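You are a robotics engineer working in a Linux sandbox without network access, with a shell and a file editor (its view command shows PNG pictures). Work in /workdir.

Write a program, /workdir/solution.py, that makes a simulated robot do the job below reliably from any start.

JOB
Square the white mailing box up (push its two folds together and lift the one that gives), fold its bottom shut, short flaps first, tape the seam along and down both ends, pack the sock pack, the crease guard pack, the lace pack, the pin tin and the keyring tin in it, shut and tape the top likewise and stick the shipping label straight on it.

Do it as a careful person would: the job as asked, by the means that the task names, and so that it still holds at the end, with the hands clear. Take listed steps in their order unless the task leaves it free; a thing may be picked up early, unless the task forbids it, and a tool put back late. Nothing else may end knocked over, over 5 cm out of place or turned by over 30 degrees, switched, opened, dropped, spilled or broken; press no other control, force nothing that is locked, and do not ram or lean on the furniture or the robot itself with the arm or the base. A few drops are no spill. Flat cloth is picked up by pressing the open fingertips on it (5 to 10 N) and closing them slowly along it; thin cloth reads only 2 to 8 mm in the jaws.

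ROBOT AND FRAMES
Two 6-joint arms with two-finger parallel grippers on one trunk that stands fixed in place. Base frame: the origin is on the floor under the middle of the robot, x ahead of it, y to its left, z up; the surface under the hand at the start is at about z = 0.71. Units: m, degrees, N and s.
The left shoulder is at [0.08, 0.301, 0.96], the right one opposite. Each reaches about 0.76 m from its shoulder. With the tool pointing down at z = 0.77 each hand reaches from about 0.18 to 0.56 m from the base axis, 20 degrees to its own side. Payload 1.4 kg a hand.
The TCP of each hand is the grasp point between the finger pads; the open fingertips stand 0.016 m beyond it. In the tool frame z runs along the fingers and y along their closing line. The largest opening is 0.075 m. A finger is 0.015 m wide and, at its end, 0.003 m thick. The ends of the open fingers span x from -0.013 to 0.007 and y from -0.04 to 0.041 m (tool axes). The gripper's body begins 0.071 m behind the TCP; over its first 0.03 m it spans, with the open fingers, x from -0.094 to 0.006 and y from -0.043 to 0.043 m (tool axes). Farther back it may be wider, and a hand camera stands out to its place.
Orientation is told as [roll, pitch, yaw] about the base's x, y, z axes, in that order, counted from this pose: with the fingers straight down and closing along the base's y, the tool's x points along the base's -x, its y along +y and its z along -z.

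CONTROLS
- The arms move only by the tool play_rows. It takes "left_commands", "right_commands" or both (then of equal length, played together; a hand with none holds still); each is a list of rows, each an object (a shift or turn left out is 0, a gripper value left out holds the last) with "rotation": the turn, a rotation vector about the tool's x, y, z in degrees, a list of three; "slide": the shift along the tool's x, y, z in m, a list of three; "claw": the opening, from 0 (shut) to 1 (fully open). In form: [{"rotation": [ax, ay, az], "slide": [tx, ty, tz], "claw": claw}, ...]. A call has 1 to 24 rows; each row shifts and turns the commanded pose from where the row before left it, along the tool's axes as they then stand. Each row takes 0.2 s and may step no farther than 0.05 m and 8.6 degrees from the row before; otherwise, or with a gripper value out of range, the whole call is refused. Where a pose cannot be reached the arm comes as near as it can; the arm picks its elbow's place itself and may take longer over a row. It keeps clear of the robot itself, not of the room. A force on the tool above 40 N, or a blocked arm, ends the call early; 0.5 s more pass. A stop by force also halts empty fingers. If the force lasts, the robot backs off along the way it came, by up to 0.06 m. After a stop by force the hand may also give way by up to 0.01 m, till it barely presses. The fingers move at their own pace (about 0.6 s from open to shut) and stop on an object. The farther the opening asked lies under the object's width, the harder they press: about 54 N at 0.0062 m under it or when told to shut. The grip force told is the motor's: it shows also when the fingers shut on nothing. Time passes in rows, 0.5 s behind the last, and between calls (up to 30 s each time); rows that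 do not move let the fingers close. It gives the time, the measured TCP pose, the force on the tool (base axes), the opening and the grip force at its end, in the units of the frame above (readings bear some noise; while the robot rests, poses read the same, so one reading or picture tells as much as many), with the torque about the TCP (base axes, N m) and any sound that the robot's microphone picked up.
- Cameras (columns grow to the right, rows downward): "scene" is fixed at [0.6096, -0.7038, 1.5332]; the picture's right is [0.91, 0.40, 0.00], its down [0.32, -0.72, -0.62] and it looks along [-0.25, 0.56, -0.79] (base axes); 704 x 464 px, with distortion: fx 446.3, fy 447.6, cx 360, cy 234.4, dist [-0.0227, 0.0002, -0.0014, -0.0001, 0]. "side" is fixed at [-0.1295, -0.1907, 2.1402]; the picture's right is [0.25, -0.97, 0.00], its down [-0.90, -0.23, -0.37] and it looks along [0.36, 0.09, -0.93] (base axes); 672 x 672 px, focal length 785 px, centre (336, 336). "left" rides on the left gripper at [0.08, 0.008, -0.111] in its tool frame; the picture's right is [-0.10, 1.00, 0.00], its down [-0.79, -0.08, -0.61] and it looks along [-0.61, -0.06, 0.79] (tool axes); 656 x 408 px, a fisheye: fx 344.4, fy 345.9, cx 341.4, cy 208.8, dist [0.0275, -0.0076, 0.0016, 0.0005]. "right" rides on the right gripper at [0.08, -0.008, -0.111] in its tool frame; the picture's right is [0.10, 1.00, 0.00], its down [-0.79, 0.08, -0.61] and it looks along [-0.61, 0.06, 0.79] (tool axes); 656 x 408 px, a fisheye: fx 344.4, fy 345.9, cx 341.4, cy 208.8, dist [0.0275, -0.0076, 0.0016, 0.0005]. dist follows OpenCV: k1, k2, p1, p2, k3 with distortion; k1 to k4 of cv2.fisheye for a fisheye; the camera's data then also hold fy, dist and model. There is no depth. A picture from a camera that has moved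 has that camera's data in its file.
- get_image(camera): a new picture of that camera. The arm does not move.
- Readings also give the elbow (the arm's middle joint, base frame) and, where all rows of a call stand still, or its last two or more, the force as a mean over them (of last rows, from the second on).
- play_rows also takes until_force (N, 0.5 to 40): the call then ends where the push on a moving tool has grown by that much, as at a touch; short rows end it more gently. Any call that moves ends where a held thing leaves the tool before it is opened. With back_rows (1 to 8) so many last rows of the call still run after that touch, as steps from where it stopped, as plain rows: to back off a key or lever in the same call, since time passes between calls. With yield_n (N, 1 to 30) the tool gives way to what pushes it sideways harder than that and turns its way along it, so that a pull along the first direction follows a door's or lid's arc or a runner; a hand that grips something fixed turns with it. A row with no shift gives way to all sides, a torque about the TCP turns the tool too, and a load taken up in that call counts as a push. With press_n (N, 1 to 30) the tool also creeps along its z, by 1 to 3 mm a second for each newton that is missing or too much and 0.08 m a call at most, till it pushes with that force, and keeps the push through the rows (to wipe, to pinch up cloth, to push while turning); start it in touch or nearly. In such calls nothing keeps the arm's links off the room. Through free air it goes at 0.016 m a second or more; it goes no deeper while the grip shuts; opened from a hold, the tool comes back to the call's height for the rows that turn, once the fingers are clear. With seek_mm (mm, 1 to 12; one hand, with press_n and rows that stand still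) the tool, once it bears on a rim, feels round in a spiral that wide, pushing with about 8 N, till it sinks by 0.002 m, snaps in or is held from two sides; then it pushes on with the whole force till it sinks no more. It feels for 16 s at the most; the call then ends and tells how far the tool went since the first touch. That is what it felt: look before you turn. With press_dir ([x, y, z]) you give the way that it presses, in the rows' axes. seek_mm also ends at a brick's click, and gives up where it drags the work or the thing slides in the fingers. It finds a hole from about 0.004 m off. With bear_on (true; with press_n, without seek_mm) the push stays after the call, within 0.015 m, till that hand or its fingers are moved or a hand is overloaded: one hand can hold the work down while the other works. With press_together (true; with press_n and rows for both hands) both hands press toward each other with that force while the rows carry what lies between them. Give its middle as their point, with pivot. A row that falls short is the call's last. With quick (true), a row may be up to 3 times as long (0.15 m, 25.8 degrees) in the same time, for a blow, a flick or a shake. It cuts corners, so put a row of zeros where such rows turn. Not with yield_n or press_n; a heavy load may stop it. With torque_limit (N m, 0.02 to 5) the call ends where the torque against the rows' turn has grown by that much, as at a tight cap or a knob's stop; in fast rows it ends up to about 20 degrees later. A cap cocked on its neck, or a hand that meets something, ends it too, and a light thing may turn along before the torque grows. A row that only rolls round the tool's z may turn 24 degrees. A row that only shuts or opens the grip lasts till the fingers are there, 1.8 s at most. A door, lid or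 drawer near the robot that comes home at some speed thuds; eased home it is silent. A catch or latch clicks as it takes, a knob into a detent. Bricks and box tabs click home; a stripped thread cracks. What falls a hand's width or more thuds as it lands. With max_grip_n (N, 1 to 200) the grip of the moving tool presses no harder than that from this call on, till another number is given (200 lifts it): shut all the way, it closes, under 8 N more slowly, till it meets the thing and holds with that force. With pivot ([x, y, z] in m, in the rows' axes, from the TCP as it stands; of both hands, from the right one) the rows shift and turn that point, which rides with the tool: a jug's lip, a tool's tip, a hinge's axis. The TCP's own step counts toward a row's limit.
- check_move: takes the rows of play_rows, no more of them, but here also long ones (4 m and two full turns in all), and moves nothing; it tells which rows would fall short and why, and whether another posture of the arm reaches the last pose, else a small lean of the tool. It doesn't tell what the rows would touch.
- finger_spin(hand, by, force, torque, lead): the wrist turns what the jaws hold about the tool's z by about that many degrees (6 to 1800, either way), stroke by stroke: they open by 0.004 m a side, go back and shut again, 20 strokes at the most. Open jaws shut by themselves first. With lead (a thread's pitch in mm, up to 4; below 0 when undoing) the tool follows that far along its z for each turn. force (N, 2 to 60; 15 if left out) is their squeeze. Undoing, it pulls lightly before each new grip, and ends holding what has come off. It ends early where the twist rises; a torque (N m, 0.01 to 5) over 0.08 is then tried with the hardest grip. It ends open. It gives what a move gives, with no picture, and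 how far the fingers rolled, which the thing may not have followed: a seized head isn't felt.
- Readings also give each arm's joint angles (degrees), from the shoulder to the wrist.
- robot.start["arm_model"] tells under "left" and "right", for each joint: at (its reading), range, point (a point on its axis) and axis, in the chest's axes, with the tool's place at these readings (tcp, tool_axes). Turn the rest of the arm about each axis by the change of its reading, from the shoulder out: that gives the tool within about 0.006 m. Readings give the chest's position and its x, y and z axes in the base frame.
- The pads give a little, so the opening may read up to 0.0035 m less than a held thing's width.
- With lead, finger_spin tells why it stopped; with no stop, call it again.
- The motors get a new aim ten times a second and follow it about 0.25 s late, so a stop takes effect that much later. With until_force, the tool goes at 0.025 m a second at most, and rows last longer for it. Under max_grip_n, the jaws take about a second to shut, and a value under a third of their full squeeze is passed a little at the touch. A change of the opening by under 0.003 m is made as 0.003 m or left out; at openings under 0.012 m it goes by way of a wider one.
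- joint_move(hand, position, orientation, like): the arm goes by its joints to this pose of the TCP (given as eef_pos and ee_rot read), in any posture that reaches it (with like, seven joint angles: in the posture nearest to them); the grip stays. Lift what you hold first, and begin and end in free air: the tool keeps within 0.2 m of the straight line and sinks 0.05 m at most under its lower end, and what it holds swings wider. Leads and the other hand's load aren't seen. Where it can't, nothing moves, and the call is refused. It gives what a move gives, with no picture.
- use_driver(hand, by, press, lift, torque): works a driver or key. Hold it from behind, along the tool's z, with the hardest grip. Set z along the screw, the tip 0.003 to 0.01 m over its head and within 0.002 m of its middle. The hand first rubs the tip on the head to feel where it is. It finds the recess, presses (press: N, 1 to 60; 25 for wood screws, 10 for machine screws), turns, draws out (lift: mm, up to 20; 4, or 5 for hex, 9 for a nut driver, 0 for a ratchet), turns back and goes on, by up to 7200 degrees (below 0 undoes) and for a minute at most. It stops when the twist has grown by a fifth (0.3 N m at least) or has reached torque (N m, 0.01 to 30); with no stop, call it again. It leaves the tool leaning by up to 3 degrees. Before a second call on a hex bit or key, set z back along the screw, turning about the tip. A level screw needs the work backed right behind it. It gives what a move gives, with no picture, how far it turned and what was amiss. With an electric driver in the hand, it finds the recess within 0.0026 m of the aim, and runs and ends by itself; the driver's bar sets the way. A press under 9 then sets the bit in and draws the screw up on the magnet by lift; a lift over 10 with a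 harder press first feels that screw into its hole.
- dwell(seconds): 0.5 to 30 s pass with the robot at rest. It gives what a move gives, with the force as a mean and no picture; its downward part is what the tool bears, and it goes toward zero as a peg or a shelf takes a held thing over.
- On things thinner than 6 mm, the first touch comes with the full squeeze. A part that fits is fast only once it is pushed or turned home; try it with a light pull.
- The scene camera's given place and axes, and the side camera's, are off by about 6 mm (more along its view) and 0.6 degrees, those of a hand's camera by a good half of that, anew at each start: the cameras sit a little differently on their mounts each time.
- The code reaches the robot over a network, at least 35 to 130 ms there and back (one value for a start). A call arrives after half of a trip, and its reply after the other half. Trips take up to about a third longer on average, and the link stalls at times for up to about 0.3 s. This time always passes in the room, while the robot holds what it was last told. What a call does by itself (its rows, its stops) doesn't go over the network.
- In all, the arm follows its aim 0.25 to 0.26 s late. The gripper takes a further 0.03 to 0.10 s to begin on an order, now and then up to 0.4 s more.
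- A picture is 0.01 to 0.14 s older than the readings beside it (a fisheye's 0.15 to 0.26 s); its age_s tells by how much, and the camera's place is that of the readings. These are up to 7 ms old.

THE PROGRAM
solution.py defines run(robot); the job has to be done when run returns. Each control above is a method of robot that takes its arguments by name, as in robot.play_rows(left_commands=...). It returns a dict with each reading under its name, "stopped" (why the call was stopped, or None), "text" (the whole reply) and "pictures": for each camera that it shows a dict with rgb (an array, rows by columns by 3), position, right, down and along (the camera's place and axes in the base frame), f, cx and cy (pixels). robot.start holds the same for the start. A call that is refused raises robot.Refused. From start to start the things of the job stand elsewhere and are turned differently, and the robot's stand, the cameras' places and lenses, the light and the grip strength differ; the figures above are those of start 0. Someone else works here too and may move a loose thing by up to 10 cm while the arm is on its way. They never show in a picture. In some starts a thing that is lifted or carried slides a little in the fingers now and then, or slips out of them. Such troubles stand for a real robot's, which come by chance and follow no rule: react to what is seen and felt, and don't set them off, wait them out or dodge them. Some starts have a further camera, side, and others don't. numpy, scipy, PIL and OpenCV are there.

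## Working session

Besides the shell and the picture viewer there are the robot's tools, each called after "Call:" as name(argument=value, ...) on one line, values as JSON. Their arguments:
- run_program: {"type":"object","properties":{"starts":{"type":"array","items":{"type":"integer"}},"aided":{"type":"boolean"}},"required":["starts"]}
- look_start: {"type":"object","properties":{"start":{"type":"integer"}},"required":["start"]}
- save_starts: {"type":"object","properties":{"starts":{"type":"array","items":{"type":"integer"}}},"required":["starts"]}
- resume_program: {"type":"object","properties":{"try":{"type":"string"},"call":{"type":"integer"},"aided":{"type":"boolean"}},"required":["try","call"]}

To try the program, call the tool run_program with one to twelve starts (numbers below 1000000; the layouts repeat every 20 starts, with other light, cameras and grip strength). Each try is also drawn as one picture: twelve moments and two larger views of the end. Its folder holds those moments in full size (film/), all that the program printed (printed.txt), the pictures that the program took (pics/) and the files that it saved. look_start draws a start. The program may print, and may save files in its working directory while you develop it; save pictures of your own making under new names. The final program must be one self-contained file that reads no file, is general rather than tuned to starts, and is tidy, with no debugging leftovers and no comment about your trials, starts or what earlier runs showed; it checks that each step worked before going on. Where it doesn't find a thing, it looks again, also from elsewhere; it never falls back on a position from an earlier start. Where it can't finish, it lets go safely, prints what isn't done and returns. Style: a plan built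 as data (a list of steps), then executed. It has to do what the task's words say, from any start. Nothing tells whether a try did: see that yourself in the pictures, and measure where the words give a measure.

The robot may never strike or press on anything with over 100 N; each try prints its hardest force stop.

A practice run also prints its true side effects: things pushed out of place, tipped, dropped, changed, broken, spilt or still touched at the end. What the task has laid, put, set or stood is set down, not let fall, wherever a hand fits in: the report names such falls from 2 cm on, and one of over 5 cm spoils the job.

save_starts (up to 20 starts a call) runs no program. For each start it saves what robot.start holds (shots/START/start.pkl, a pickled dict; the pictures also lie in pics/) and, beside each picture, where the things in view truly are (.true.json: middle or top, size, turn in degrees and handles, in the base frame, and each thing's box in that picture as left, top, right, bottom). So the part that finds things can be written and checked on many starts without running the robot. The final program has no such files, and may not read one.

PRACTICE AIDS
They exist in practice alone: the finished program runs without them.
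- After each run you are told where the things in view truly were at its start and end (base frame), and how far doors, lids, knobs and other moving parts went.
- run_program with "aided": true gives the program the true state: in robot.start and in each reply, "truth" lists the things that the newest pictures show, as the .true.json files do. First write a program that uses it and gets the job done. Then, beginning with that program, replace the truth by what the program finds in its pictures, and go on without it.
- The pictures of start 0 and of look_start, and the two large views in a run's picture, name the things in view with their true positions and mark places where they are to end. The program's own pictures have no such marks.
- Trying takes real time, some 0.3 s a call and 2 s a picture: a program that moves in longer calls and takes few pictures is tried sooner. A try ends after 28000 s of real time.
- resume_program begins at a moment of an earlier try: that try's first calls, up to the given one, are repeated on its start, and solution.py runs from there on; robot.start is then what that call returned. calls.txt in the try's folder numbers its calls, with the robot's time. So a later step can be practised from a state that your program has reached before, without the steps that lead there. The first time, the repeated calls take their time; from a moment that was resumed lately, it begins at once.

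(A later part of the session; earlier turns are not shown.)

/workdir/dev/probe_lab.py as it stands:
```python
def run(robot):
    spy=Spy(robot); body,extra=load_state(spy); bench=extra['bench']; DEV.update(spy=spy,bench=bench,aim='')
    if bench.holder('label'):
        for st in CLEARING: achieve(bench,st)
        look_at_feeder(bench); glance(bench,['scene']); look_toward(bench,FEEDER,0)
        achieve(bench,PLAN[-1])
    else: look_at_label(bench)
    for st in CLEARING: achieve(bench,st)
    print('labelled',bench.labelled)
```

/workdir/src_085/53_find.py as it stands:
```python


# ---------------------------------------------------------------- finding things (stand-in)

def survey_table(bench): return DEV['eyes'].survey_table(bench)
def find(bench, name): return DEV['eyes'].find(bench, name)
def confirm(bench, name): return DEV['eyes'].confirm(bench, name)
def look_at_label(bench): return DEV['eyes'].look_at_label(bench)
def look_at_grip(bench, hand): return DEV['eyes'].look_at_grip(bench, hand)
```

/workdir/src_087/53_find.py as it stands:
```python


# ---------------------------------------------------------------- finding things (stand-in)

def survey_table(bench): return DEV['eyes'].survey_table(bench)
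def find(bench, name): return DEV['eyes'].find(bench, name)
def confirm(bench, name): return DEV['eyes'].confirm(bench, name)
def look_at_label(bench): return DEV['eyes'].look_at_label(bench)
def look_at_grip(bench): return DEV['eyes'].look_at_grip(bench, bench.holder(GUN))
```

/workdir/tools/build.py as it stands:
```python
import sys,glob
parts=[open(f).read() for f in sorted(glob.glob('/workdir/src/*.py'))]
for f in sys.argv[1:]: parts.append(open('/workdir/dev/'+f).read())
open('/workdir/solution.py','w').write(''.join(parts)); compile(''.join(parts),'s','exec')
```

```bash
cd /workdir; export MALLOC_TRIM_THRESHOLD_=500000000 MALLOC_MMAP_THRESHOLD_=500000000; cat src/75_label.py; grep -n "MARK" runs/094_start235/log.txt | tail -8; python3 tools/build.py hooks.py probe_lab.py; sed -n 1,40p dev/hooks.py
```

```text
# ---------------------------------------------------------------- the label

# The feeder's axes are those of the label on it: x points away from the end that hangs over.
LABEL_LENGTH, LABEL_WIDTH, LABEL_BITE, LABEL_DROOP, LABEL_SLOPE = 0.114, 0.076, 0.013, 6.0, 32.0
FEEDER_BODY = block_between((-0.023, -0.059, -0.075), (0.083, 0.059, -0.002))
FEEDER_SHAPE = Thing([FEEDER_BODY], [FEEDER_BODY.edges(), outline(LABEL_LENGTH, LABEL_WIDTH)], 60, pale=patch(LABEL_LENGTH, LABEL_WIDTH, 6))
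LABEL_PLACE, LABEL_PINCH = Pose((0, -0.045, DECK)), (LABEL_BITE - LABEL_LENGTH / 2) * X
LABEL_BALLS = np.array([(x, y, z, 0.02) for x, z in ((0.0, 0), (0.045, -0.01)) for y in (-0.022, 0.022)])


def label_axes(slope):
    return axes_from(vec(cos(slope), 0, -sin(slope)), Y)


def label_grip(bench):
    """The right hand on the end that hangs over the feeder, as flat as the arm has room for."""
    label, arm, blocks = bench.things[FEEDER].pose, bench.body.arms['right'], bench.obstacles(FEEDER)

    def room(slope):
        q = arm.roughly(label @ tip_at(LABEL_PINCH, label_axes(slope)) @ Pose([0 * Z, -0.035 * Z]))
        return min(joint_margin(q).min() / 8, arm_balls(arm, q, 0.04).clear_of(blocks).min() / 0.012, 1) - slope / 200

    return label @ tip_at(LABEL_PINCH, label_axes(max(range(40, 66, 5), key=room)))


def take_label(bench):
    """Pinch the label and peel it off."""
    find(bench, FEEDER)
    body, grip = bench.body, label_grip(bench)
    bench.travel({'right': grip @ Pose(-0.035 * Z)}, claw=0.036)
    confirm(bench, FEEDER)
    body.settle(['right'])
    body.move({'right': grip}, step=0.008)
    body.settle(['right'])
    body.grip(['right'], 0)
    body.move({'right': grip.shifted(0.11 * Z)}, step=0.008, rest=2)
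    bench.load('right', Load('label', tip_at(LABEL_PINCH, label_axes(0)), 0.001, LABEL_BALLS, contact=LABEL_PINCH))


def put_label_back(bench):
    body, grip = bench.body, label_grip(bench)
    bench.travel({'right': grip.shifted(0.12 * Z)})
    body.move({'right': grip.shifted(0.005 * Z)}, step=0.008)
    body.grip(['right'], 0.036)
    bench.load('right', None)
    body.move({'right': grip @ Pose(-0.04 * Z)}, step=0.008)


def label_hanging(place, angle):
    """The hand that holds the label at this angle to the box, with the free end in its place."""
    free = LABEL_LENGTH - LABEL_BITE - 0.001
    return place @ tip_at(triple(LABEL_LENGTH / 2 - free * cos(angle), 0, free * sin(angle)), label_axes(LABEL_SLOPE))


def dab(body, spots, width):
    """Press on one spot after another. Wiping would drag the box along."""
    heights, forces = np.tile([0.007, 0.007, 0, 0, 0, 0], len(spots)), np.tile([0, 0, 3, 7, 7, 3], len(spots))
    poses = [spots[k // 6].shifted(height * Z) for k, height in enumerate(heights)]
    body.move({'left': poses[0].shifted(0.005 * Z)}, claw=width, rest=1)
    body.follow({'left': poses}, {'left': times(-forces, Z)})


def stick_label(bench):
    """Set the free end down first, lower the rest, hold it with the left hand while the right one leaves, and press it on."""
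    body, place = bench.body, bench.box.pose @ LABEL_PLACE
    along, start = place.axis(0), LABEL_SLOPE + LABEL_DROOP
    pressing = partial(touching, place(times(np.linspace(0.045, -0.047, 7), X)), -Z)
    axes = bench.posture('left', pressing, [bench.box], leaning(along, 5, along), (25, 0, 0), 0.056, bench.idle('right'), -7 * Z)
    spots, first = list(pressing(axes)), label_hanging(place, start)
    bench.travel({'right': first.shifted(0.05 * Z), 'left': spots[0].shifted(0.06 * Z + 0.04 * along)}, claw={'left': 0.05, 'right': 0})
    confirm(bench, 'box')
    body.move({'right': first.shifted(0.012 * Z)}, step=0.01)
    body.settle(['right'])
    body.move({'right': first}, step=0.003, rest=1)
    body.follow({'right': label_hanging(place, np.linspace(start, 7, 12))}, rest=2)
    body.move({'left': spots[0].shifted(0.012 * Z)}, step=0.02)
    body.move({'left': spots[0]}, step=0.006)
    body.move({'left': spots[0]}, {'left': -7 * Z}, rest=1)
    body.grip(['right'], 0.012)
    bench.load('right', None)
    body.move({'right': body.goal('right').shifted(-0.04 * along + 0.005 * Z)}, step=0.005, rest=1)
    body.move({'right': body.goal('right').shifted(-0.08 * along + 0.06 * Z)})
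    body.withdraw({'left': 0.012 * Z})
    for width, way in (0.056, spots), (0.02, spots[::-1]):
        dab(body, way, width)
        body.withdraw({'left': 0.012 * Z})
    body.withdraw({'left': 0.04 * Z})
106:== MARK tape_the_whole_top_seam#0 call 986 time 1920.3 cpu 249
109:== MARK take_the_label#0 call 991 time 1928.4 cpu 251
112:== MARK stick_the_label_on#0 call 1010 time 1959.0 cpu 254
115:== MARK take_the_label#0 call 1046 time 2023.6 cpu 258
124:== MARK take_the_label#1 call 1095 time 2119.9 cpu 268
129:== MARK take_the_label#2 call 1107 time 2138.7 cpu 271
137:== MARK take_the_label#3 call 1151 time 2231.0 cpu 280
143:== MARK stopped call 1190 time 2305.5 cpu 287

# ================= DEV ONLY
import os,sys,pickle,time,glob,json,traceback
np.set_printoptions(precision=3,suppress=True,linewidth=200)
_G=globals()
class _P(pickle.Pickler):
    def persistent_id(s,o):
        if isinstance(o,type) and _G.get(o.__name__) is o and o.__module__==_P.__module__: return o.__name__
        if type(o) is np.ndarray and o.nbytes>60000:
            import zlib; f='/workdir/state/blobs/%x_%d.npy'%(zlib.crc32(o.tobytes()),o.nbytes)
            if not os.path.exists(f): np.save(f,o)
            return f
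class _U(pickle.Unpickler):
    def persistent_load(s,n): return np.load(n) if n[0]=='/' else _G[n]
def pdump(o,f):
    with open(f,'wb') as h: _P(h).dump(o)
def pload(f):
    with open(f,'rb') as h: return _U(h).load()
class Spy:
    def __init__(s,robot):
        s.r=robot; s.start=robot.start; s.Refused=robot.Refused; s.last=robot.start; s.truth={}; s.n=0; s.note(robot.start); s.body=None; s.extra={}
        s.log='/workdir/state/%d_%d.log'%(time.time(),os.getpid())
    def __reduce__(s): return (dict,())
    def note(s,r):
        for t in r.get('truth') or []: s.truth[t['name'].replace('white mailing ','')]=dict(t,when=r.get('time',s.last['time'] if hasattr(s,'last') else 0))
    def __getattr__(s,name):
        f=getattr(s.r,name)
        def g(**kw):
            r=f(**kw); s.note(r); s.n+=1
            if 'time' in r:
                s.last=r
                if s.body is not None: s.dump()
            ex={k:v for k,v in r.items() if not(k.endswith(('_eef_pos','_ee_rot','_ft_force','_ft_torque','_width','_grip_force','_joint angles','_elbow','_mean force')) or k in('stopped','text','time','truth','pictures','chest position','chest axes','taken') or 'allow a turn' in k or (k,str(v))==('heard','rip') or k in('stops so far','head pan, tilt'))}
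            if ex or r.get('stopped'): print('  !!',s.n,r.get('time'),name,ex,r.get('stopped'))
            return r
        return g
    def dump(s):
        import io
        b=io.BytesIO(); _P(b).dump((s.body,s.extra)); r=s.last
        with open(s.log,'ab') as h: pickle.dump((np.r_[r['left_eef_pos'],r['right_eef_pos']],r['time'],s.n,b.getvalue()),h)
```

Call:
resume_program(try="094_start235", call=1010, aided=true)

```text
start 235: the program crashed; ended at 2155 s after 125 calls; force stops 0; side effects: none; picture: runs/097_start235/film.png
truly, at the start (base frame, m): white mailing box middle [0.433, -0.039, 0.712], turned -100.0 degrees; sock pack middle [0.332, 0.197, 0.735], turned 95.0 degrees; white mailing box inside top [0.389, -0.032, 0.798], turned -100.0 degrees; crease guard pack middle [0.427, 0.201, 0.733], turned 95.0 degrees; lace pack middle [0.517, 0.205, 0.729], turned 95.0 degrees; pin tin middle [0.36, 0.32, 0.729], turned 95.0 degrees; keyring tin middle [0.475, 0.326, 0.727], turned 95.0 degrees; shipping label middle [0.467, -0.559, 0.791], turned -96.0 degrees; white mailing box back bottom flap middle [0.312, -0.191, 0.722], turned to 0.0 degrees (shut 90.0, open 0.0); white mailing box back wall middle [0.404, -0.207, 0.722], turned to 178.0 degrees (shut 90.0, open 0.0); white mailing box right bottom flap middle [0.31, -0.226, 0.715], turned to -0.0 degrees (shut 90.0, open 0.0); white mailing box front bottom flap middle [0.341, -0.023, 0.712], turned to 0.0 degrees (shut 90.0, open 0.0); white mailing box back top flap middle [0.497, -0.223, 0.722], turned to 0.0 degrees (shut 90.0, open 0.0); white mailing box left bottom flap middle [0.35, 0.011, 0.719], turned to 0.0 degrees (shut 90.0, open 0.0); white mailing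 box left wall middle [0.439, -0.005, 0.719], turned to 2.0 degrees (shut 90.0, open 0.0); white mailing box front top flap middle [0.526, -0.055, 0.712], turned to 0.0 degrees (shut 90.0, open 0.0)
truly, at the end (base frame, m): white mailing box middle [0.45, -0.023, 0.762], turned -90.0 degrees; sock pack middle [0.399, -0.032, 0.736], turned 93.0 degrees; white mailing box inside top [0.363, -0.022, 0.718], turned -90.0 degrees; crease guard pack middle [0.325, -0.039, 0.733], turned 93.0 degrees; lace pack middle [0.391, -0.036, 0.768], turned 92.0 degrees; pin tin middle [0.321, -0.009, 0.762], turned 87.0 degrees; keyring tin middle [0.318, -0.069, 0.762], turned 65.0 degrees; shipping label middle [0.374, -0.533, 0.716], turned 90.0 degrees; prize board middle [0.422, 0.254, 0.713], turned 95.0 degrees; white mailing box left wall middle [0.363, 0.098, 0.762], turned to 88.9 degrees (shut 90.0, open 0.0); white mailing box left top flap middle [0.364, 0.055, 0.809], turned to 90.8 degrees (shut 90.0, open 0.0); white mailing box front top flap middle [0.407, -0.023, 0.813], turned to 90.2 degrees (shut 90.0, open 0.0); white mailing box left bottom flap middle [0.364, 0.055, 0.715], turned to 89.7 degrees (shut 90.0, open 0.0); mailing box leaflet middle [0.703, -0.02, 0.843], turned -90.0 degrees; white mailing box front bottom flap middle [0.407, -0.023, 0.712], turned to 90.0 degrees (shut 90.0, open 0.0); white mailing box back top flap middle [0.319, -0.025, 0.813], turned to 90.3 degrees (shut 90.0, open 0.0)
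truly, parts that move: white mailing box back bottom flap turns from 90 (shut) to 0 (open) degrees: 0 at the start, 0 to 90.3 on the way, 90 at the end; white mailing box back wall turns from 90 (shut) to 0 (open) degrees: 178 at the start, 45 to 178 on the way, 91.1 at the end; white mailing box right bottom flap turns from 90 (shut) to 0 (open) degrees: -0 at the start, -0 to 148.6 on the way, 89.7 at the end; white mailing box front bottom flap turns from 90 (shut) to 0 (open) degrees: 0 at the start, 0 to 90.3 on the way, 90 at the end; white mailing box back top flap turns from 90 (shut) to 0 (open) degrees: 0 at the start, 0 to 90.3 on the way, 90.3 at the end; white mailing box left bottom flap turns from 90 (shut) to 0 (open) degrees: 0 at the start, 0 to 149.6 on the way, 89.7 at the end; white mailing box left wall turns from 90 (shut) to 0 (open) degrees: 2 at the start, 2 to 135 on the way, 88.9 at the end; white mailing box front top flap turns from 90 (shut) to 0 (open) degrees: 0 at the start, -2 to 90.3 on the way, 90.2 at the end
== RESUMED 1010
Traceback (most recent call last):
  File "solution.py", line 2955, in run
    achieve(bench,PLAN[-1])
    ~~~~~~~^^^^^^^^^^^^^^^^
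  File "solution.py", line 2735, in achieve
    achieve(bench, need)
    ~~~~~~~^^^^^^^^^^^^^
  File "solution.py", line 2745, in achieve
    raise Failed(f'could not {step.aim}')
<run_path>.Failed: could not take the label
```

```bash
cd /workdir; cat runs/097_start235/log.txt | tail -50; ls runs/097_start235 runs/097_start235/pics | head -80; sed -n 83,200p src/75_label.py
```

```text
== MARK set_the_label_down#0 call 1010 time 1959.1 cpu 3
== MARK take_the_hands_clear#0 call 1014 time 1967.7 cpu 3
    feeder 1
== MARK take_the_label#0 call 1021 time 1977.5 cpu 3
    find #0 label feeder 0.469 -0.561 0.791 yaw -5.7 q 0.32 w 182 err 1 2 -0 1.3
    feeder 0.9928
== MARK take_the_label#1 call 1040 time 2005.6 cpu 6
    find #2 label feeder 0.466 -0.557 0.791 yaw -5.1 q 0.26 w 176 err -3 2 -0 0.9
    feeder 1
== MARK take_the_label#2 call 1057 time 2031.8 cpu 7
    find #4 label feeder 0.360 -0.551 0.791 yaw -5.6 q 0.23 w 49 err -109 8 -0 0.4 BAD
    find #5 label feeder 0.469 -0.557 0.791 yaw -4.6 q 0.15 w 154 err 0 2 -0 1.4
    wide #6 label feeder 0.285 -0.625 0.791 yaw -5.2 q 0.19 w 307 err -185 -66 -0 0.8 BAD
    find #7 label feeder 0.325 -0.562 0.791 yaw -6.0 q 0.09 w 108 err -144 -2 -0 -0.0 BAD
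take the label: the label feeder is not to be found
    feeder 1
== MARK take_the_label#3 call 1087 time 2076.7 cpu 12
    find #8 label feeder 0.324 -0.559 0.791 yaw -5.5 q 0.15 w 113 err -145 1 -0 0.5 BAD
    wide #9 label feeder 0.671 -0.197 0.791 yaw -32.0 q 0.13 w 243 err 202 362 -0 -26.0 BAD
    find #10 label feeder 0.308 -0.557 0.791 yaw -5.9 q 0.09 w 149 err -161 2 -0 0.1 BAD
    wide #11 label feeder 0.625 0.131 0.791 yaw -1.9 q 0.20 w 330 err 156 691 -0 4.1 BAD
    find #12 label feeder 0.650 0.116 0.791 yaw -2.7 q 0.24 w 81 err 181 675 -0 3.3 BAD
take the label: the right hand cannot reach where it has to go
    feeder 0.9363
runs/097_start235:
calls.txt
film
film.png
log.txt
looks.log
notes.txt
pics
printed.txt
solution.py

runs/097_start235/pics:
1071_right.json
1071_right.png
1077_left.json
1077_left.png
1078_right.json
1078_right.png
1079_scene.json
1079_scene.png
1082_right.json
1082_right.png
1084_right.json
1084_right.png
1088_left.json
1088_left.png
1089_right.json
1089_right.png
1100_left.json
1100_left.png
1101_right.json
1101_right.png
1104_right.json
1104_right.png
1107_left.json
1107_left.png
1108_right.json
1108_right.png
1117_left.json
1117_left.png
1118_right.json
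1118_right.png
1121_right.json
1121_right.png
1123_right.json
1123_right.png
1126_right.json
1126_right.png
1129_right.json
1129_right.png
1133_left.json
1133_left.png
1137_left.json
1137_left.png
1140_left.json
1140_left.png
1141_scene.json
1141_scene.png
1143_right.json
1143_right.png
1147_left.json
1147_left.png
1148_right.json
1148_right.png
1150_right.json
1150_right.png
1153_right.json
1153_right.png
1156_right.json
1156_right.png
1160_left.json
1160_left.png
1164_left.json
1164_left.png
1167_left.json
1167_left.png
1168_scene.json
1168_scene.png
1170_right.json
1170_right.png
    body.move({'right': body.goal('right').shifted(-0.04 * along + 0.005 * Z)}, step=0.005, rest=1)
    body.move({'right': body.goal('right').shifted(-0.08 * along + 0.06 * Z)})
    body.withdraw({'left': 0.012 * Z})
    for width, way in (0.056, spots), (0.02, spots[::-1]):
        dab(body, way, width)
        body.withdraw({'left': 0.012 * Z})
    body.withdraw({'left': 0.04 * Z})
```

View /workdir/runs/097_start235/film.png

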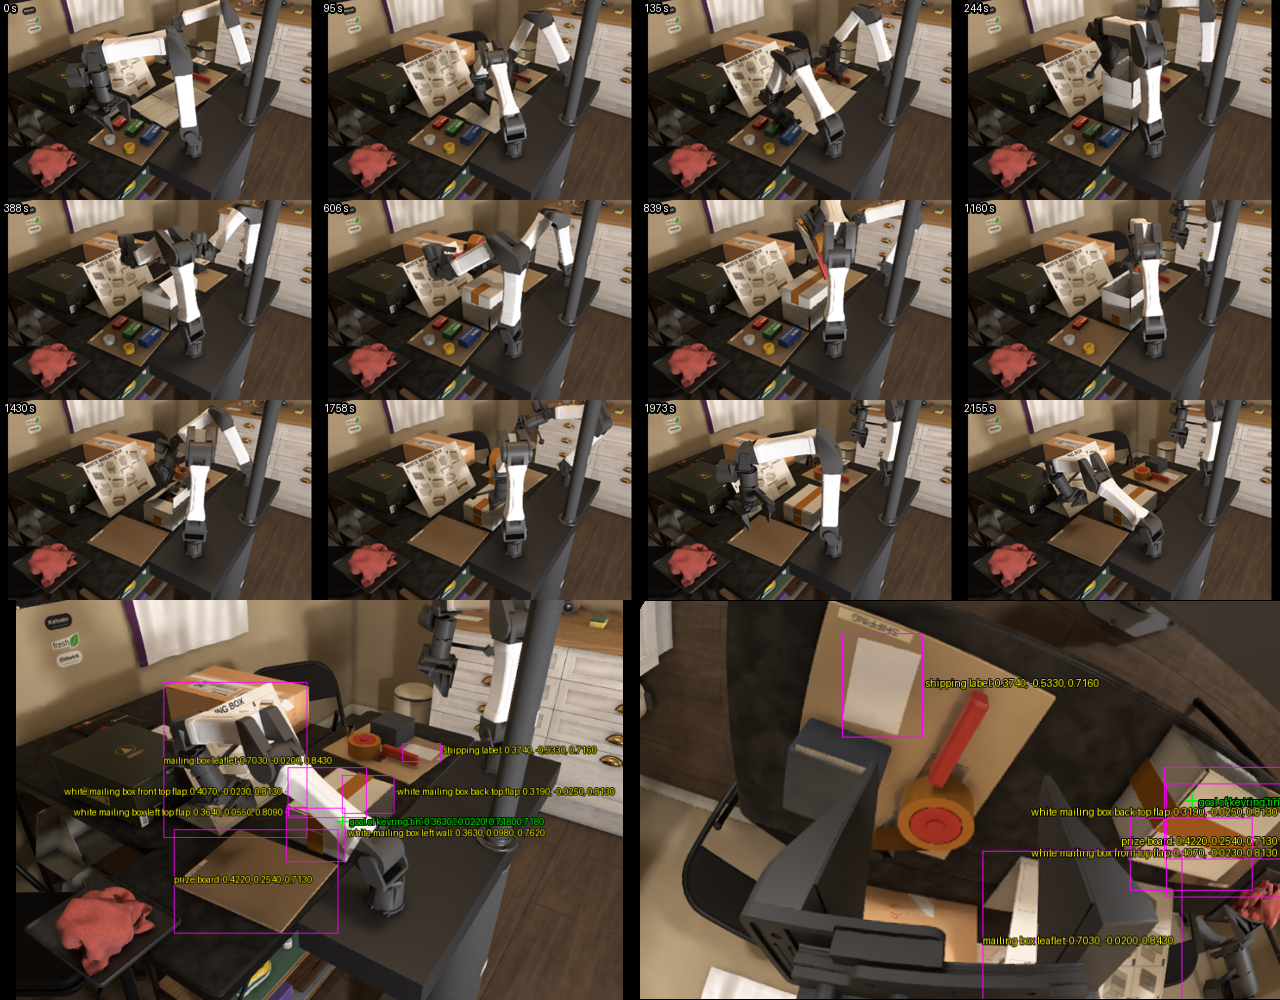

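```bash
cd /workdir; cat tools/m; cat tools/mont.py | head -30; ls runs/097_start235/pics | grep png | tr '\n' ' '; sed -n 1005,1062p runs/097_start235/calls.txt | cut -c1-150
```

```text
#!/usr/bin/env python3
# marks of the latest run(s) with their true call numbers
import glob,re,sys,os
ds=sorted(glob.glob('/workdir/runs/*')); n=sys.argv[1] if len(sys.argv)>1 else os.path.basename(ds[-1])[:3]
for d in ds:
    if os.path.basename(d).startswith(n):
        C=[(int(l.split()[0]),float(l.split()[1])) for l in open(d+'/calls.txt') if l.split()[0].isdigit() and re.match(r'[\d.]+$',l.split()[1])]
        print(os.path.basename(d),*['%s=%d'%(m[1],min(C,key=lambda c:abs(c[1]-float(m[2])))[0]) for m in re.finditer(r'MARK (\S+) +call \d+ time ([\d.]+)',open(d+'/printed.txt').read())])
import sys, cv2, numpy as np
def mont(files, out, cols=3, scale=1.0, label=True):
    ims=[]
    for f in files:
        im=cv2.imread(f) if isinstance(f,str) else f
        if im is None: continue
        im=cv2.resize(im,None,fx=scale,fy=scale,interpolation=cv2.INTER_AREA if scale<1 else cv2.INTER_CUBIC)
        if label and isinstance(f,str): cv2.putText(im,'/'.join(f.split('/')[-3:]),(4,14),0,0.45,(0,255,255),1)
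        ims.append(im)
    h=max(i.shape[0] for i in ims); w=max(i.shape[1] for i in ims)
    rows=(len(ims)+cols-1)//cols
    M=np.zeros((rows*h,cols*w,3),np.uint8)
    for k,i in enumerate(ims):
        M[(k//cols)*h:(k//cols)*h+i.shape[0],(k%cols)*w:(k%cols)*w+i.shape[1]]=i
    cv2.imwrite(out,M)
if __name__=='__main__':
    mont(sys.argv[4:],sys.argv[1],int(sys.argv[2]),float(sys.argv[3]))
1071_right.png 1077_left.png 1078_right.png 1079_scene.png 1082_right.png 1084_right.png 1088_left.png 1089_right.png 1100_left.png 1101_right.png 1104_right.png 1107_left.png 1108_right.png 1117_left.png 1118_right.png 1121_right.png 1123_right.png 1126_right.png 1129_right.png 1133_left.png 1137_left.png 1140_left.png 1141_scene.png 1143_right.png 1147_left.png 1148_right.png 1150_right.png 1153_right.png 1156_right.png 1160_left.png 1164_left.png 1167_left.png 1168_scene.png 1170_right.png 1173_right.png 1176_right.png 1180_left.png 1184_left.png 1187_left.png 1188_scene.png 1191_left.png 1195_left.png 1196_right.png 1005 1952.2 s play_rows
1006 1953.4 s play_rows
1007 1955.2 s play_rows
1008 1959.0 s play_rows
1009 1959.0 s get_image
1010 1959.1 s get_image
1011 1960.7 s play_rows
1012 1964.3 s play_rows
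1013 1966.1 s play_rows
1014 1967.7 s play_rows
1015 1972.7 s play_rows
1016 1972.8 s get_image
1017 1972.9 s get_image
1018 1973.0 s get_image
1019 1975.9 s play_rows
1020 1977.5 s play_rows
1021 1977.5 s get_image
1022 1979.1 s play_rows
1023 1979.2 s get_image
1024 1985.9 s play_rows
1025 1988.7 s play_rows
1026 1989.7 s play_rows
1027 1989.8 s get_image
1028 1989.9 s get_image
1029 1991.5 s play_rows
1030 1992.6 s play_rows
1031 1993.8 s play_rows
1032 1995.0 s play_rows
1033 1996.3 s play_rows
1034 1997.9 s play_rows
1035 1998.9 s play_rows
1036 2000.0 s play_rows
1037 2001.8 s play_rows
1038 2005.6 s play_rows
1039 2005.7 s get_image
1040 2005.8 s get_image
1041 2009.7 s play_rows
1042 2011.9 s play_rows
1043 2012.0 s get_image
1044 2017.3 s play_rows
1045 2018.3 s play_rows
1046 2018.4 s get_image
1047 2018.5 s get_image
1048 2020.1 s play_rows
1049 2021.3 s play_rows
1050 2022.5 s play_rows
1051 2024.1 s play_rows
1052 2025.0 s play_rows
1053 2026.2 s play_rows
1054 2028.0 s play_rows
1055 2031.8 s play_rows
1056 2031.9 s get_image
1057 2032.0 s get_image
1058 2034.7 s play_rows
1059 2036.5 s play_rows
1060 2036.5 s get_image
1061 2038.9 s play_rows
1062 2039.0 s get_image
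```

```bash
cd /workdir; grep -n "def look_at_feeder" -B2 -A50 src/*.py | cut -d- -f3- | cut -c1-160
```

```text
src/53_find.py:232:def look_at_feeder(bench):
    """The label is not in the hand if the feeder still shows it."""
    spots = bench.things[FEEDER].pose(patch(0.06, 0.05) + 0.015 * X)
    pale = shares(glance(bench), spots[None], Z, [], lambda sight: sight.tint('pale'))[0]
    note('feeder', pale) #DEV
    if pale > 0.5:
        bench.load('right', None)


def ink(sight):
    return np.float32(cv2.morphologyEx(sight.rgb[..., 0], cv2.MORPH_BLACKHAT, np.ones((7, 7))) > 0.15)


def look_at_label(bench):
    """The label is on the box if its print shows there. The feeder holds no second one."""
    if bench.holder('label'):
        return
    find(bench, 'box')
    spots = (bench.box.pose @ LABEL_PLACE)(patch(LABEL_LENGTH, 0.04, 40) - 0.008 * Y + 0.002 * Z)
    for hand in HANDS:
        with suppress(Failed):
            bench.retire([OTHER[hand]])
            share = shares(look_over(bench, spots, {hand: (SIDE[hand] * 140, 65)}), spots[None], Z, [], ink)[0]
            note('print', share) #DEV
            bench.labelled = share > 0.03
        if bench.labelled:
            return
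    raise Failed('the label does not show on the box')
```

```bash
cd /workdir/runs/097_start235/pics; python3 /workdir/tools/mont.py /tmp/m.png 3 0.6 1071_right.png 1078_right.png 1082_right.png 1084_right.png 1089_right.png 1101_right.png 1104_right.png 1108_right.png 1118_right.png
```

```text
(no output)
```

View /tmp/m.png

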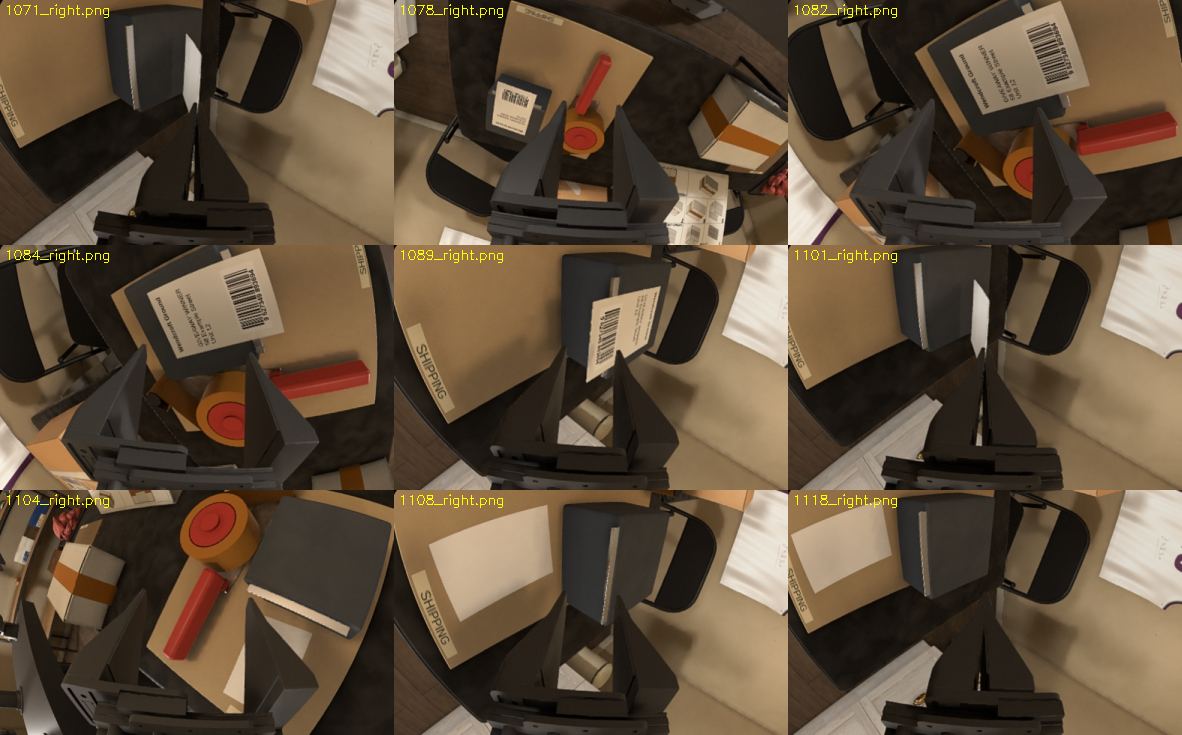

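```bash
cd /workdir; grep -H "    feeder " runs/09[2-4]_*/log.txt | awk '{print $1,$3}' | sed 's/runs.//; s/.log.txt//' | tr '\n' ' '; echo; grep -n "^def glance" -A22 src/*.py | cut -d- -f3-; grep -n "def tint" -A22 src/52_sight.py; grep -n "^def record" -A12 dev/hooks.py; cat dev/show.py | head -30
```

```text
092_start201: 0 092_start202: 0.03 092_start204: 0.002245 092_start204: 0.009761 092_start207: 0.0234 092_start208: 0 092_start210: 0.0008379 092_start213: 0.001091 092_start214: 0 092_start216: 0 094_start223: 0 094_start225: 0.01229 094_start228: 0 094_start229: 0.01173 094_start231: 0.0004036 094_start232: -1 094_start233: 0 094_start235: 0 094_start235: 1 094_start235: 0.9654 094_start235: 0.8 094_start235: 1 094_start237: 0 094_start239: 0 
src/52_sight.py:45:def glance(bench, cameras=HANDS, held=None):
    """Pictures in which the arms and their loads hide things, but for the held thing that is looked at."""
    arms = [arm_balls(arm, arm.goal, arm.width) if bench.holder(held) == hand else bench.balls(hand) for hand, arm in bench.body.arms.items()]
    return [Sight(bench.body.look(name), arms) for name in cameras]
130:def record(kind,name,bench,sights,true,found=None):
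131-    meta=[{k:v for k,v in vars(w.view).items() if k not in('rgb','free')} for w in sights]; DEV['looks']=DEV.get('looks',-1)+1
132-    with open('looks.log','ab') as h: _P(h).dump(dict(kind=kind,name=name,aim=DEV.get('aim'),views=meta,things=dict(bench.things),loads=dict(bench.loads),arms=bench.body.arms,true=true,found=found,T=dict(DEV['spy'].truth),time=DEV['spy'].last['time'],hold=bench.gun_hold))
133-def seen(name,belief,T=None):
134-    try: return true_thing(name,T or DEV['spy'].truth,belief)
135-    except Exception as e: return None
136-def error(name,t,true):
137-    if true is None: return ''
138-    d=(t.pose.p-true.pose.p)*1000; yaw=0 if getattr(t,'round',0) else wrap(heading(t.pose.axis(0))-heading(true.pose.axis(0)),360 if name in(GUN,FEEDER) else 180)
139-    s='err %.0f %.0f %.0f %.1f'%(*d,yaw); bad=np.linalg.norm(d)>8 or abs(yaw)>4
140-    if name=='box':
141-        fl=np.array([t.flaps[sd,1]-true.flaps[sd,1] for sd in SHORT_SIDES+LONG_SIDES]); s+=' cor %.0f fl %s'%(t.corner-true.corner,','.join('%.0f'%f for f in fl)); bad|=np.abs(fl).max()>10 or abs(t.corner-true.corner)>4 or t.top@true.top<.9
142-    return s+' BAD'*bool(bad)
exec(open('/workdir/dev/vis.py').read())
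def dots(im,s,t,bl,col):
    e=t.edges().mean(1); e=e[s.shows(e,bl+t.blocks())]
    for p in s.view.project(e): cv2.circle(im,tuple(p.round().astype(int).tolist()),1,col,-1)
if __name__=='__main__':
    ims=[]
    for a in sys.argv[1:]:
        r,i=a.split(':'); L=read_looks(r if '_' in r else '087_start'+r)[int(i)]; b,S=sights_of(L); n=L['name']
        for s in S:
            im=bgr(s.view); dots(im,s,L['true'],b.obstacles(n),(0,255,0)); dots(im,s,L['things'][n],b.obstacles(n),(255,0,255)); ims.append(label(im,a))
    sheet(ims,3,'/tmp/a.png',0.72)
```

```bash
cd /workdir; sed -n 135,260p src/53_find.py
```

```text
    if name in GOODS and is_packed(name, bench):
        return look_into_box(bench, shift)
    hand = 'left' if thing.pose.p[1] > (-0.12 if name in GOODS else 0.12) else 'right'
    return look_over(bench, thing.points(), {hand: (SIDE[hand] * (165 - shift), 66)})


def overview(bench):
    """Pictures of the whole table, as far as the hands can take them."""
    sights, table = [], bench.things['table'].pose
    for hand, y in ('right', -0.45), ('right', -0.1), ('left', 0.35), ('left', 0.05):
        with suppress(Failed):
            bench.retire([OTHER[hand]])
            sights += look_over(bench, table(patch(0.36, 0.36) + (0.16, y, 0)), {hand: (160 * SIDE[hand], 75)})
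    with suppress(Failed):
        sights += look_into_box(bench)
    return sights + glance(bench, ['scene'])


def find(bench, name, tipped=False):
    """Look at a thing where it is thought to be; failing that, search the table and look from another side. Gives the last pictures."""
    for shift in 0, 20, -20:
        thought, blocks, found = bench.things[name], bench.obstacles(name), None
        guesses = thought.tippings() if tipped else thought.guesses()
        with suppress(Failed):
            sights = look_toward(bench, name, shift)
            found = locate(sights, guesses, blocks, 0.11)
            found = read_box(sights, found, blocks) if name == 'box' else found
            found_note(bench, name, sights, found) #DEV
        if found and found.sure:
            bench.things[name] = found.thing
            if thought.pose.gap(found.thing.pose)[0] < 0.06 or shift < 0:
                return sights
        elif shift >= 0:
            seeds = [guess.at(Pose((0.38, y, guess.pose.p[2]), guess.pose.R)) for guess in guesses for y in (0, 0.38, -0.38)]
            sights = overview(bench)
            found = locate(sights, seeds, blocks, 0.24)
            found_note(bench, name, sights, found, 'wide') #DEV
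            bench.things[name] = found.thing if found.sure else thought
    raise Failed(f'the {name} is not to be found')


def confirm(bench, name):
    """With the hands at the ready, make sure that a thing is still in its place."""
    bench.body.stay(HANDS, rest=1)
    sights, thought, blocks = glance(bench), bench.things[name], bench.obstacles(name)
    found = locate(sights, [thought], blocks, 0.11)
    shift = np.linalg.norm(found.thing.pose.p - thought.pose.p)
    twist = abs(wrap(heading(found.thing.pose.axis(0)) - heading(thought.pose.axis(0)), 180))
    confirm_note(bench, name, sights, found) #DEV
    if found.sure and max(shift / 0.01, twist / 5) > 1 + bench.attempt / 3:
        bench.things[name] = found.thing
        raise Failed(f'the {name} has been moved')
    if not found.sure and found.weight > 60 and bench.attempt == 0:
        raise Failed(f'the {name} is not where it was')


def look_at_grip(bench):
    """See with both cameras how the gun has slid and turned between the pads. The other hand looks about along the line in which they close."""
    hand = bench.holder(GUN)
    bench.keep_hold(hand)
    load, other, blocks, tool = bench.loads[hand], OTHER[hand], bench.obstacles(), bench.body.pose(hand)
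    gun, side = GUN_SHAPE.at(tool @ load.grip.inverse()), vec(-0.3, SIDE[other], 0.5)
    line = tool.axis(1) * np.sign(tool.axis(1) @ (side + Z / 2))
    for share, within in (0.6, reach(0.025, z=0.025, turn_y=30)), (1.2, reach(0.04, z=0.04, turn_y=70)):
        with suppress(Failed):
            way = line + share * side
            direction = heading(way), angle_of(np.hypot(*way[:2]), way[2])
            sights = look_over(bench, gun.pose(patch(0.24, 0.1) - 0.04 * X), {other: direction}, GUN) + glance(bench, [hand], GUN)
            starts = gun, fit(sights, gun, blocks, COARSE, within, tool, count=300)
            findings = [judge(sights, refine(sights, start, blocks, within, tool), blocks, 0.5) for start in starts]
            found = max(findings, key=lambda finding: finding.score)
            grip_note(bench, hand, sights, gun, found) #DEV
            if found.sure:
                return bench.load(hand, load._replace(grip=found.thing.pose.inverse() @ bench.body.pose(hand)))


def look_at_box(bench, tipped=False):
    """Find the box and the bare stretches of its upper seam. A hidden place stays as it is thought to be."""
    sights = find(bench, 'box', tipped)
    box = bench.box
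    if box.pose.R[2, 2] > 0.7 and box.is_shut():
        tape = tape_along(sights, box, bench.obstacles('box'))
        note('tape', ''.join('?' if t < 0 else str(int(t * 9.9)) for t in tape[::-1])) #DEV
        bench.box = box.with_bare(np.where(tape < 0, box.bare, np.convolve((0 <= tape) & (tape < 0.4), np.ones(3), 'same') == 3))


def look_at_gun(bench):
    if not bench.holder(GUN):
        find(bench, GUN)


def look_at_item(name, bench):
    if bench.holder(name):
        put_item_back(bench)
    find(bench, name)


def look_at_feeder(bench):
    """The label is not in the hand if the feeder still shows it."""
    spots = bench.things[FEEDER].pose(patch(0.06, 0.05) + 0.015 * X)
    pale = shares(glance(bench), spots[None], Z, [], lambda sight: sight.tint('pale'))[0]
    note('feeder', pale) #DEV
    if pale > 0.5:
        bench.load('right', None)


def ink(sight):
    return np.float32(cv2.morphologyEx(sight.rgb[..., 0], cv2.MORPH_BLACKHAT, np.ones((7, 7))) > 0.15)


def look_at_label(bench):
    """The label is on the box if its print shows there. The feeder holds no second one."""
    if bench.holder('label'):
        return
    find(bench, 'box')
    spots = (bench.box.pose @ LABEL_PLACE)(patch(LABEL_LENGTH, 0.04, 40) - 0.008 * Y + 0.002 * Z)
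    for hand in HANDS:
        with suppress(Failed):
            bench.retire([OTHER[hand]])
            share = shares(look_over(bench, spots, {hand: (SIDE[hand] * 140, 65)}), spots[None], Z, [], ink)[0]
            note('print', share) #DEV
            bench.labelled = share > 0.03
        if bench.labelled:
            return
    raise Failed('the label does not show on the box')
```

```bash
cd /workdir; sed -n 1,75p src/52_sight.py; sed -n 106,143p runs/094_start235/log.txt | cut -c1-140; sed -n 1,30p dev/vis.py
```

```text
# ---------------------------------------------------------------- looking at things

def viewpoint(bench, hand, points, azimuth, elevation, others):
    """A free pose from which the hand's camera sees most of the points, from about this direction."""
    arm, lens, blocks = bench.body.arms[hand], bench.body.lenses[hand], bench.obstacles()
    centre = (points.min(axis=0) + points.max(axis=0)) / 2
    distance = 0.14 + 1.2 * np.linalg.norm(points - centre, axis=1).max()

    def cameras(rows):
        around, above, farther, roll, across, down = np.moveaxis(rows, -1, 0)
        back = rz(azimuth + around) @ ry(-elevation - above)
        return Pose(centre + times(distance + farther, back[..., 0]), back @ ry(-90) @ rz(roll) @ ry(across) @ rx(down))

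    def score(rows):
        camera = cameras(rows[:, None])
        q = arm.roughly(camera[:, 0] @ arm.mount.inverse())
        balls = bench.balls(hand, q, 0.075)
        room = np.min([joint_margin(q) / 8, balls.clear_of(blocks) / 0.045, balls.apart_from(others) / 0.06], axis=0)
        seen = sample(lens.free, lens.pixels(camera.inverse()(points))).mean(axis=1)
        return 2 * np.minimum(room, 1) + seen - np.abs(rows[:, :3]) @ vec(0.004, 0.006, 1.5) - np.abs(q - arm.goal).max(axis=1) / 1000

    high = vec(50, 25, 0.08, 180, 35, 25)
    best, quality = search(score, -high, high, count=200)
    note('viewpoint', hand, best.round(2), quality, verbose=1) #DEV
    if quality < 1:
        raise Failed(f'the {hand} hand finds no place to look from')
    return cameras(best) @ arm.mount.inverse()


def look_over(bench, points, directions, held=None):
    """Bring hands to where they see the points from their directions (azimuth, elevation), and take pictures."""
    points, targets = points[::1 + len(points) // 60], {}
    standing = {hand: bench.balls(hand) for hand in HANDS}
    for hand, direction in directions.items():
        other = OTHER[hand]
        others = bench.idle(other) if other in directions and other not in targets else standing[other]
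        targets[hand] = viewpoint(bench, hand, points, *direction, others)
        standing[hand] = bench.balls(hand, bench.body.arms[hand].roughly(targets[hand]))
    bench.travel(targets, claw=0.075, rest=3)
    return glance(bench, directions, held)


def glance(bench, cameras=HANDS, held=None):
    """Pictures in which the arms and their loads hide things, but for the held thing that is looked at."""
    arms = [arm_balls(arm, arm.goal, arm.width) if bench.holder(held) == hand else bench.balls(hand) for hand, arm in bench.body.arms.items()]
    return [Sight(bench.body.look(name), arms) for name in cameras]
== MARK tape_the_whole_top_seam#0 call 986 time 1920.3 cpu 249
    find #76 box 0.360 -0.022 0.763 yaw 90.0 cor 91 top [-0.  0.  1.] 90,90,90,90 90,90,90,90 q 0.39 w 402 err -3 2 1 0.2 cor -0 fl -1,0,-0,
    tape 99999999999999999999999999999999999999999999999999999999999999
== MARK take_the_label#0 call 991 time 1928.4 cpu 251
    find #77 label feeder 0.468 -0.555 0.791 yaw -5.4 q 0.30 w 178 err 1 4 -0 0.6
    feeder 0
== MARK stick_the_label_on#0 call 1010 time 1959.0 cpu 254
    find #80 box 0.357 -0.019 0.764 yaw 90.1 cor 92 top [-0.  0.  1.] 90,90,90,90 90,90,90,90 q 0.30 w 446 err -4 2 2 -0.1 cor 0 fl -1,0,-0,
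    print -1
== MARK take_the_label#0 call 1046 time 2023.6 cpu 258
    find #81 label feeder 0.352 -0.536 0.791 yaw -5.8 q 0.00 w 19 err -116 23 -0 0.2 BAD
    wide #82 label feeder 0.184 0.193 0.791 yaw -4.4 q 0.11 w 382 err -284 752 -0 1.6 BAD
    find #83 label feeder 0.350 -0.547 0.791 yaw -5.8 q 0.00 w 16 err -118 12 -0 0.2 BAD
    wide #84 label feeder 0.661 -0.111 0.791 yaw -2.0 q 0.30 w 274 err 193 448 -0 4.0 BAD
    find #85 label feeder 0.677 -0.124 0.791 yaw -0.9 q 0.35 w 58 err 209 436 -0 5.1 BAD
    confirm #86 label feeder shift 25 22/73 belief err 209 436 -0 5.1 BAD
take the label: the label feeder has been moved
    feeder 1
== MARK take_the_label#1 call 1095 time 2119.9 cpu 268
    find #87 label feeder 0.676 -0.111 0.791 yaw 0.2 q 0.30 w 55 err 208 449 -0 6.2 BAD
    confirm #88 label feeder shift 17 12/26 belief err 208 449 -0 6.2 BAD
take the label: the label feeder has been moved
    feeder 0.9654
== MARK take_the_label#2 call 1107 time 2138.7 cpu 271
    find #89 label feeder 0.711 -0.118 0.791 yaw 0.2 q 0.00 w 9 err 243 441 -0 6.2 BAD
    wide #90 label feeder 0.685 0.079 0.791 yaw -20.0 q 0.24 w 98 err 217 638 -0 -14.0 BAD
    find #91 label feeder 0.701 0.075 0.791 yaw -15.2 q 0.33 w 19 err 233 635 -0 -9.2 BAD
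    wide #92 label feeder 0.469 -0.558 0.791 yaw -5.0 q 0.12 w 308 err 1 1 -0 1.0
    find #93 label feeder 0.700 0.071 0.791 yaw -15.7 q 0.32 w 20 err 232 630 -0 -9.7 BAD
take the label: the label feeder is not to be found
    feeder 0.8
== MARK take_the_label#3 call 1151 time 2231.0 cpu 280
    find #94 label feeder 0.691 0.053 0.791 yaw -12.8 q 0.36 w 18 err 223 612 -0 -6.8 BAD
    wide #95 label feeder 0.661 -0.102 0.791 yaw -1.0 q 0.33 w 216 err 193 457 -0 5.0 BAD
    find #96 label feeder 0.675 -0.128 0.791 yaw 0.6 q 0.33 w 58 err 207 431 -0 6.6 BAD
    confirm #97 label feeder shift 16 26/109 belief err 207 431 -0 6.6 BAD
    feeder 1
== MARK stopped call 1190 time 2305.5 cpu 287
exec(open('/workdir/dev/looks.py').read())
EDG=[(a,b) for a in range(8) for b in range(a) if bin(a^b).count('1')==1]
def corners(bl): return bl.pose(np.array([[(i>>k&1)*2-1 for k in range(3)] for i in range(8)])*bl.half)
def wire(im,v,blocks,col,s=1):
    for bl in blocks:
        c=corners(bl)
        for a,b in EDG:
            p=np.linspace(c[a],c[b],9)
            if ((p-v.pose.p)@v.pose.R)[:,2].min()>0.01: cv2.polylines(im,[np.round((v.project(p)+.5)*s*8-4).astype(np.int32)],False,col,1,cv2.LINE_AA,3)
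def bgr(v,s=1): 
    im=cv2.cvtColor(v.rgb,cv2.COLOR_RGB2BGR); return im if s==1 else cv2.resize(im,None,fx=s,fy=s,interpolation=cv2.INTER_CUBIC if s>1 else cv2.INTER_AREA)
def sheet(ims,cols,f,scale=1):
    h=max(i.shape[0] for i in ims); w=max(i.shape[1] for i in ims); rows=-(-len(ims)//cols); o=np.zeros((rows*h,cols*w,3),np.uint8)
    for k,i in enumerate(ims): o[k//cols*h:k//cols*h+i.shape[0],k%cols*w:k%cols*w+i.shape[1]]=i
    cv2.imwrite(f,o if scale==1 else cv2.resize(o,None,fx=scale,fy=scale,interpolation=cv2.INTER_AREA))
def label(im,t): cv2.putText(im,str(t),(4,18),0,0.6,(0,0,0),3); cv2.putText(im,str(t),(4,18),0,0.6,(0,255,255),1); return im
```

```bash
cd /workdir/runs/097_start235/pics; python3 /workdir/tools/mont.py /tmp/m.png 2 0.9 1100_left.png 1101_right.png
```

```text
(no output)
```

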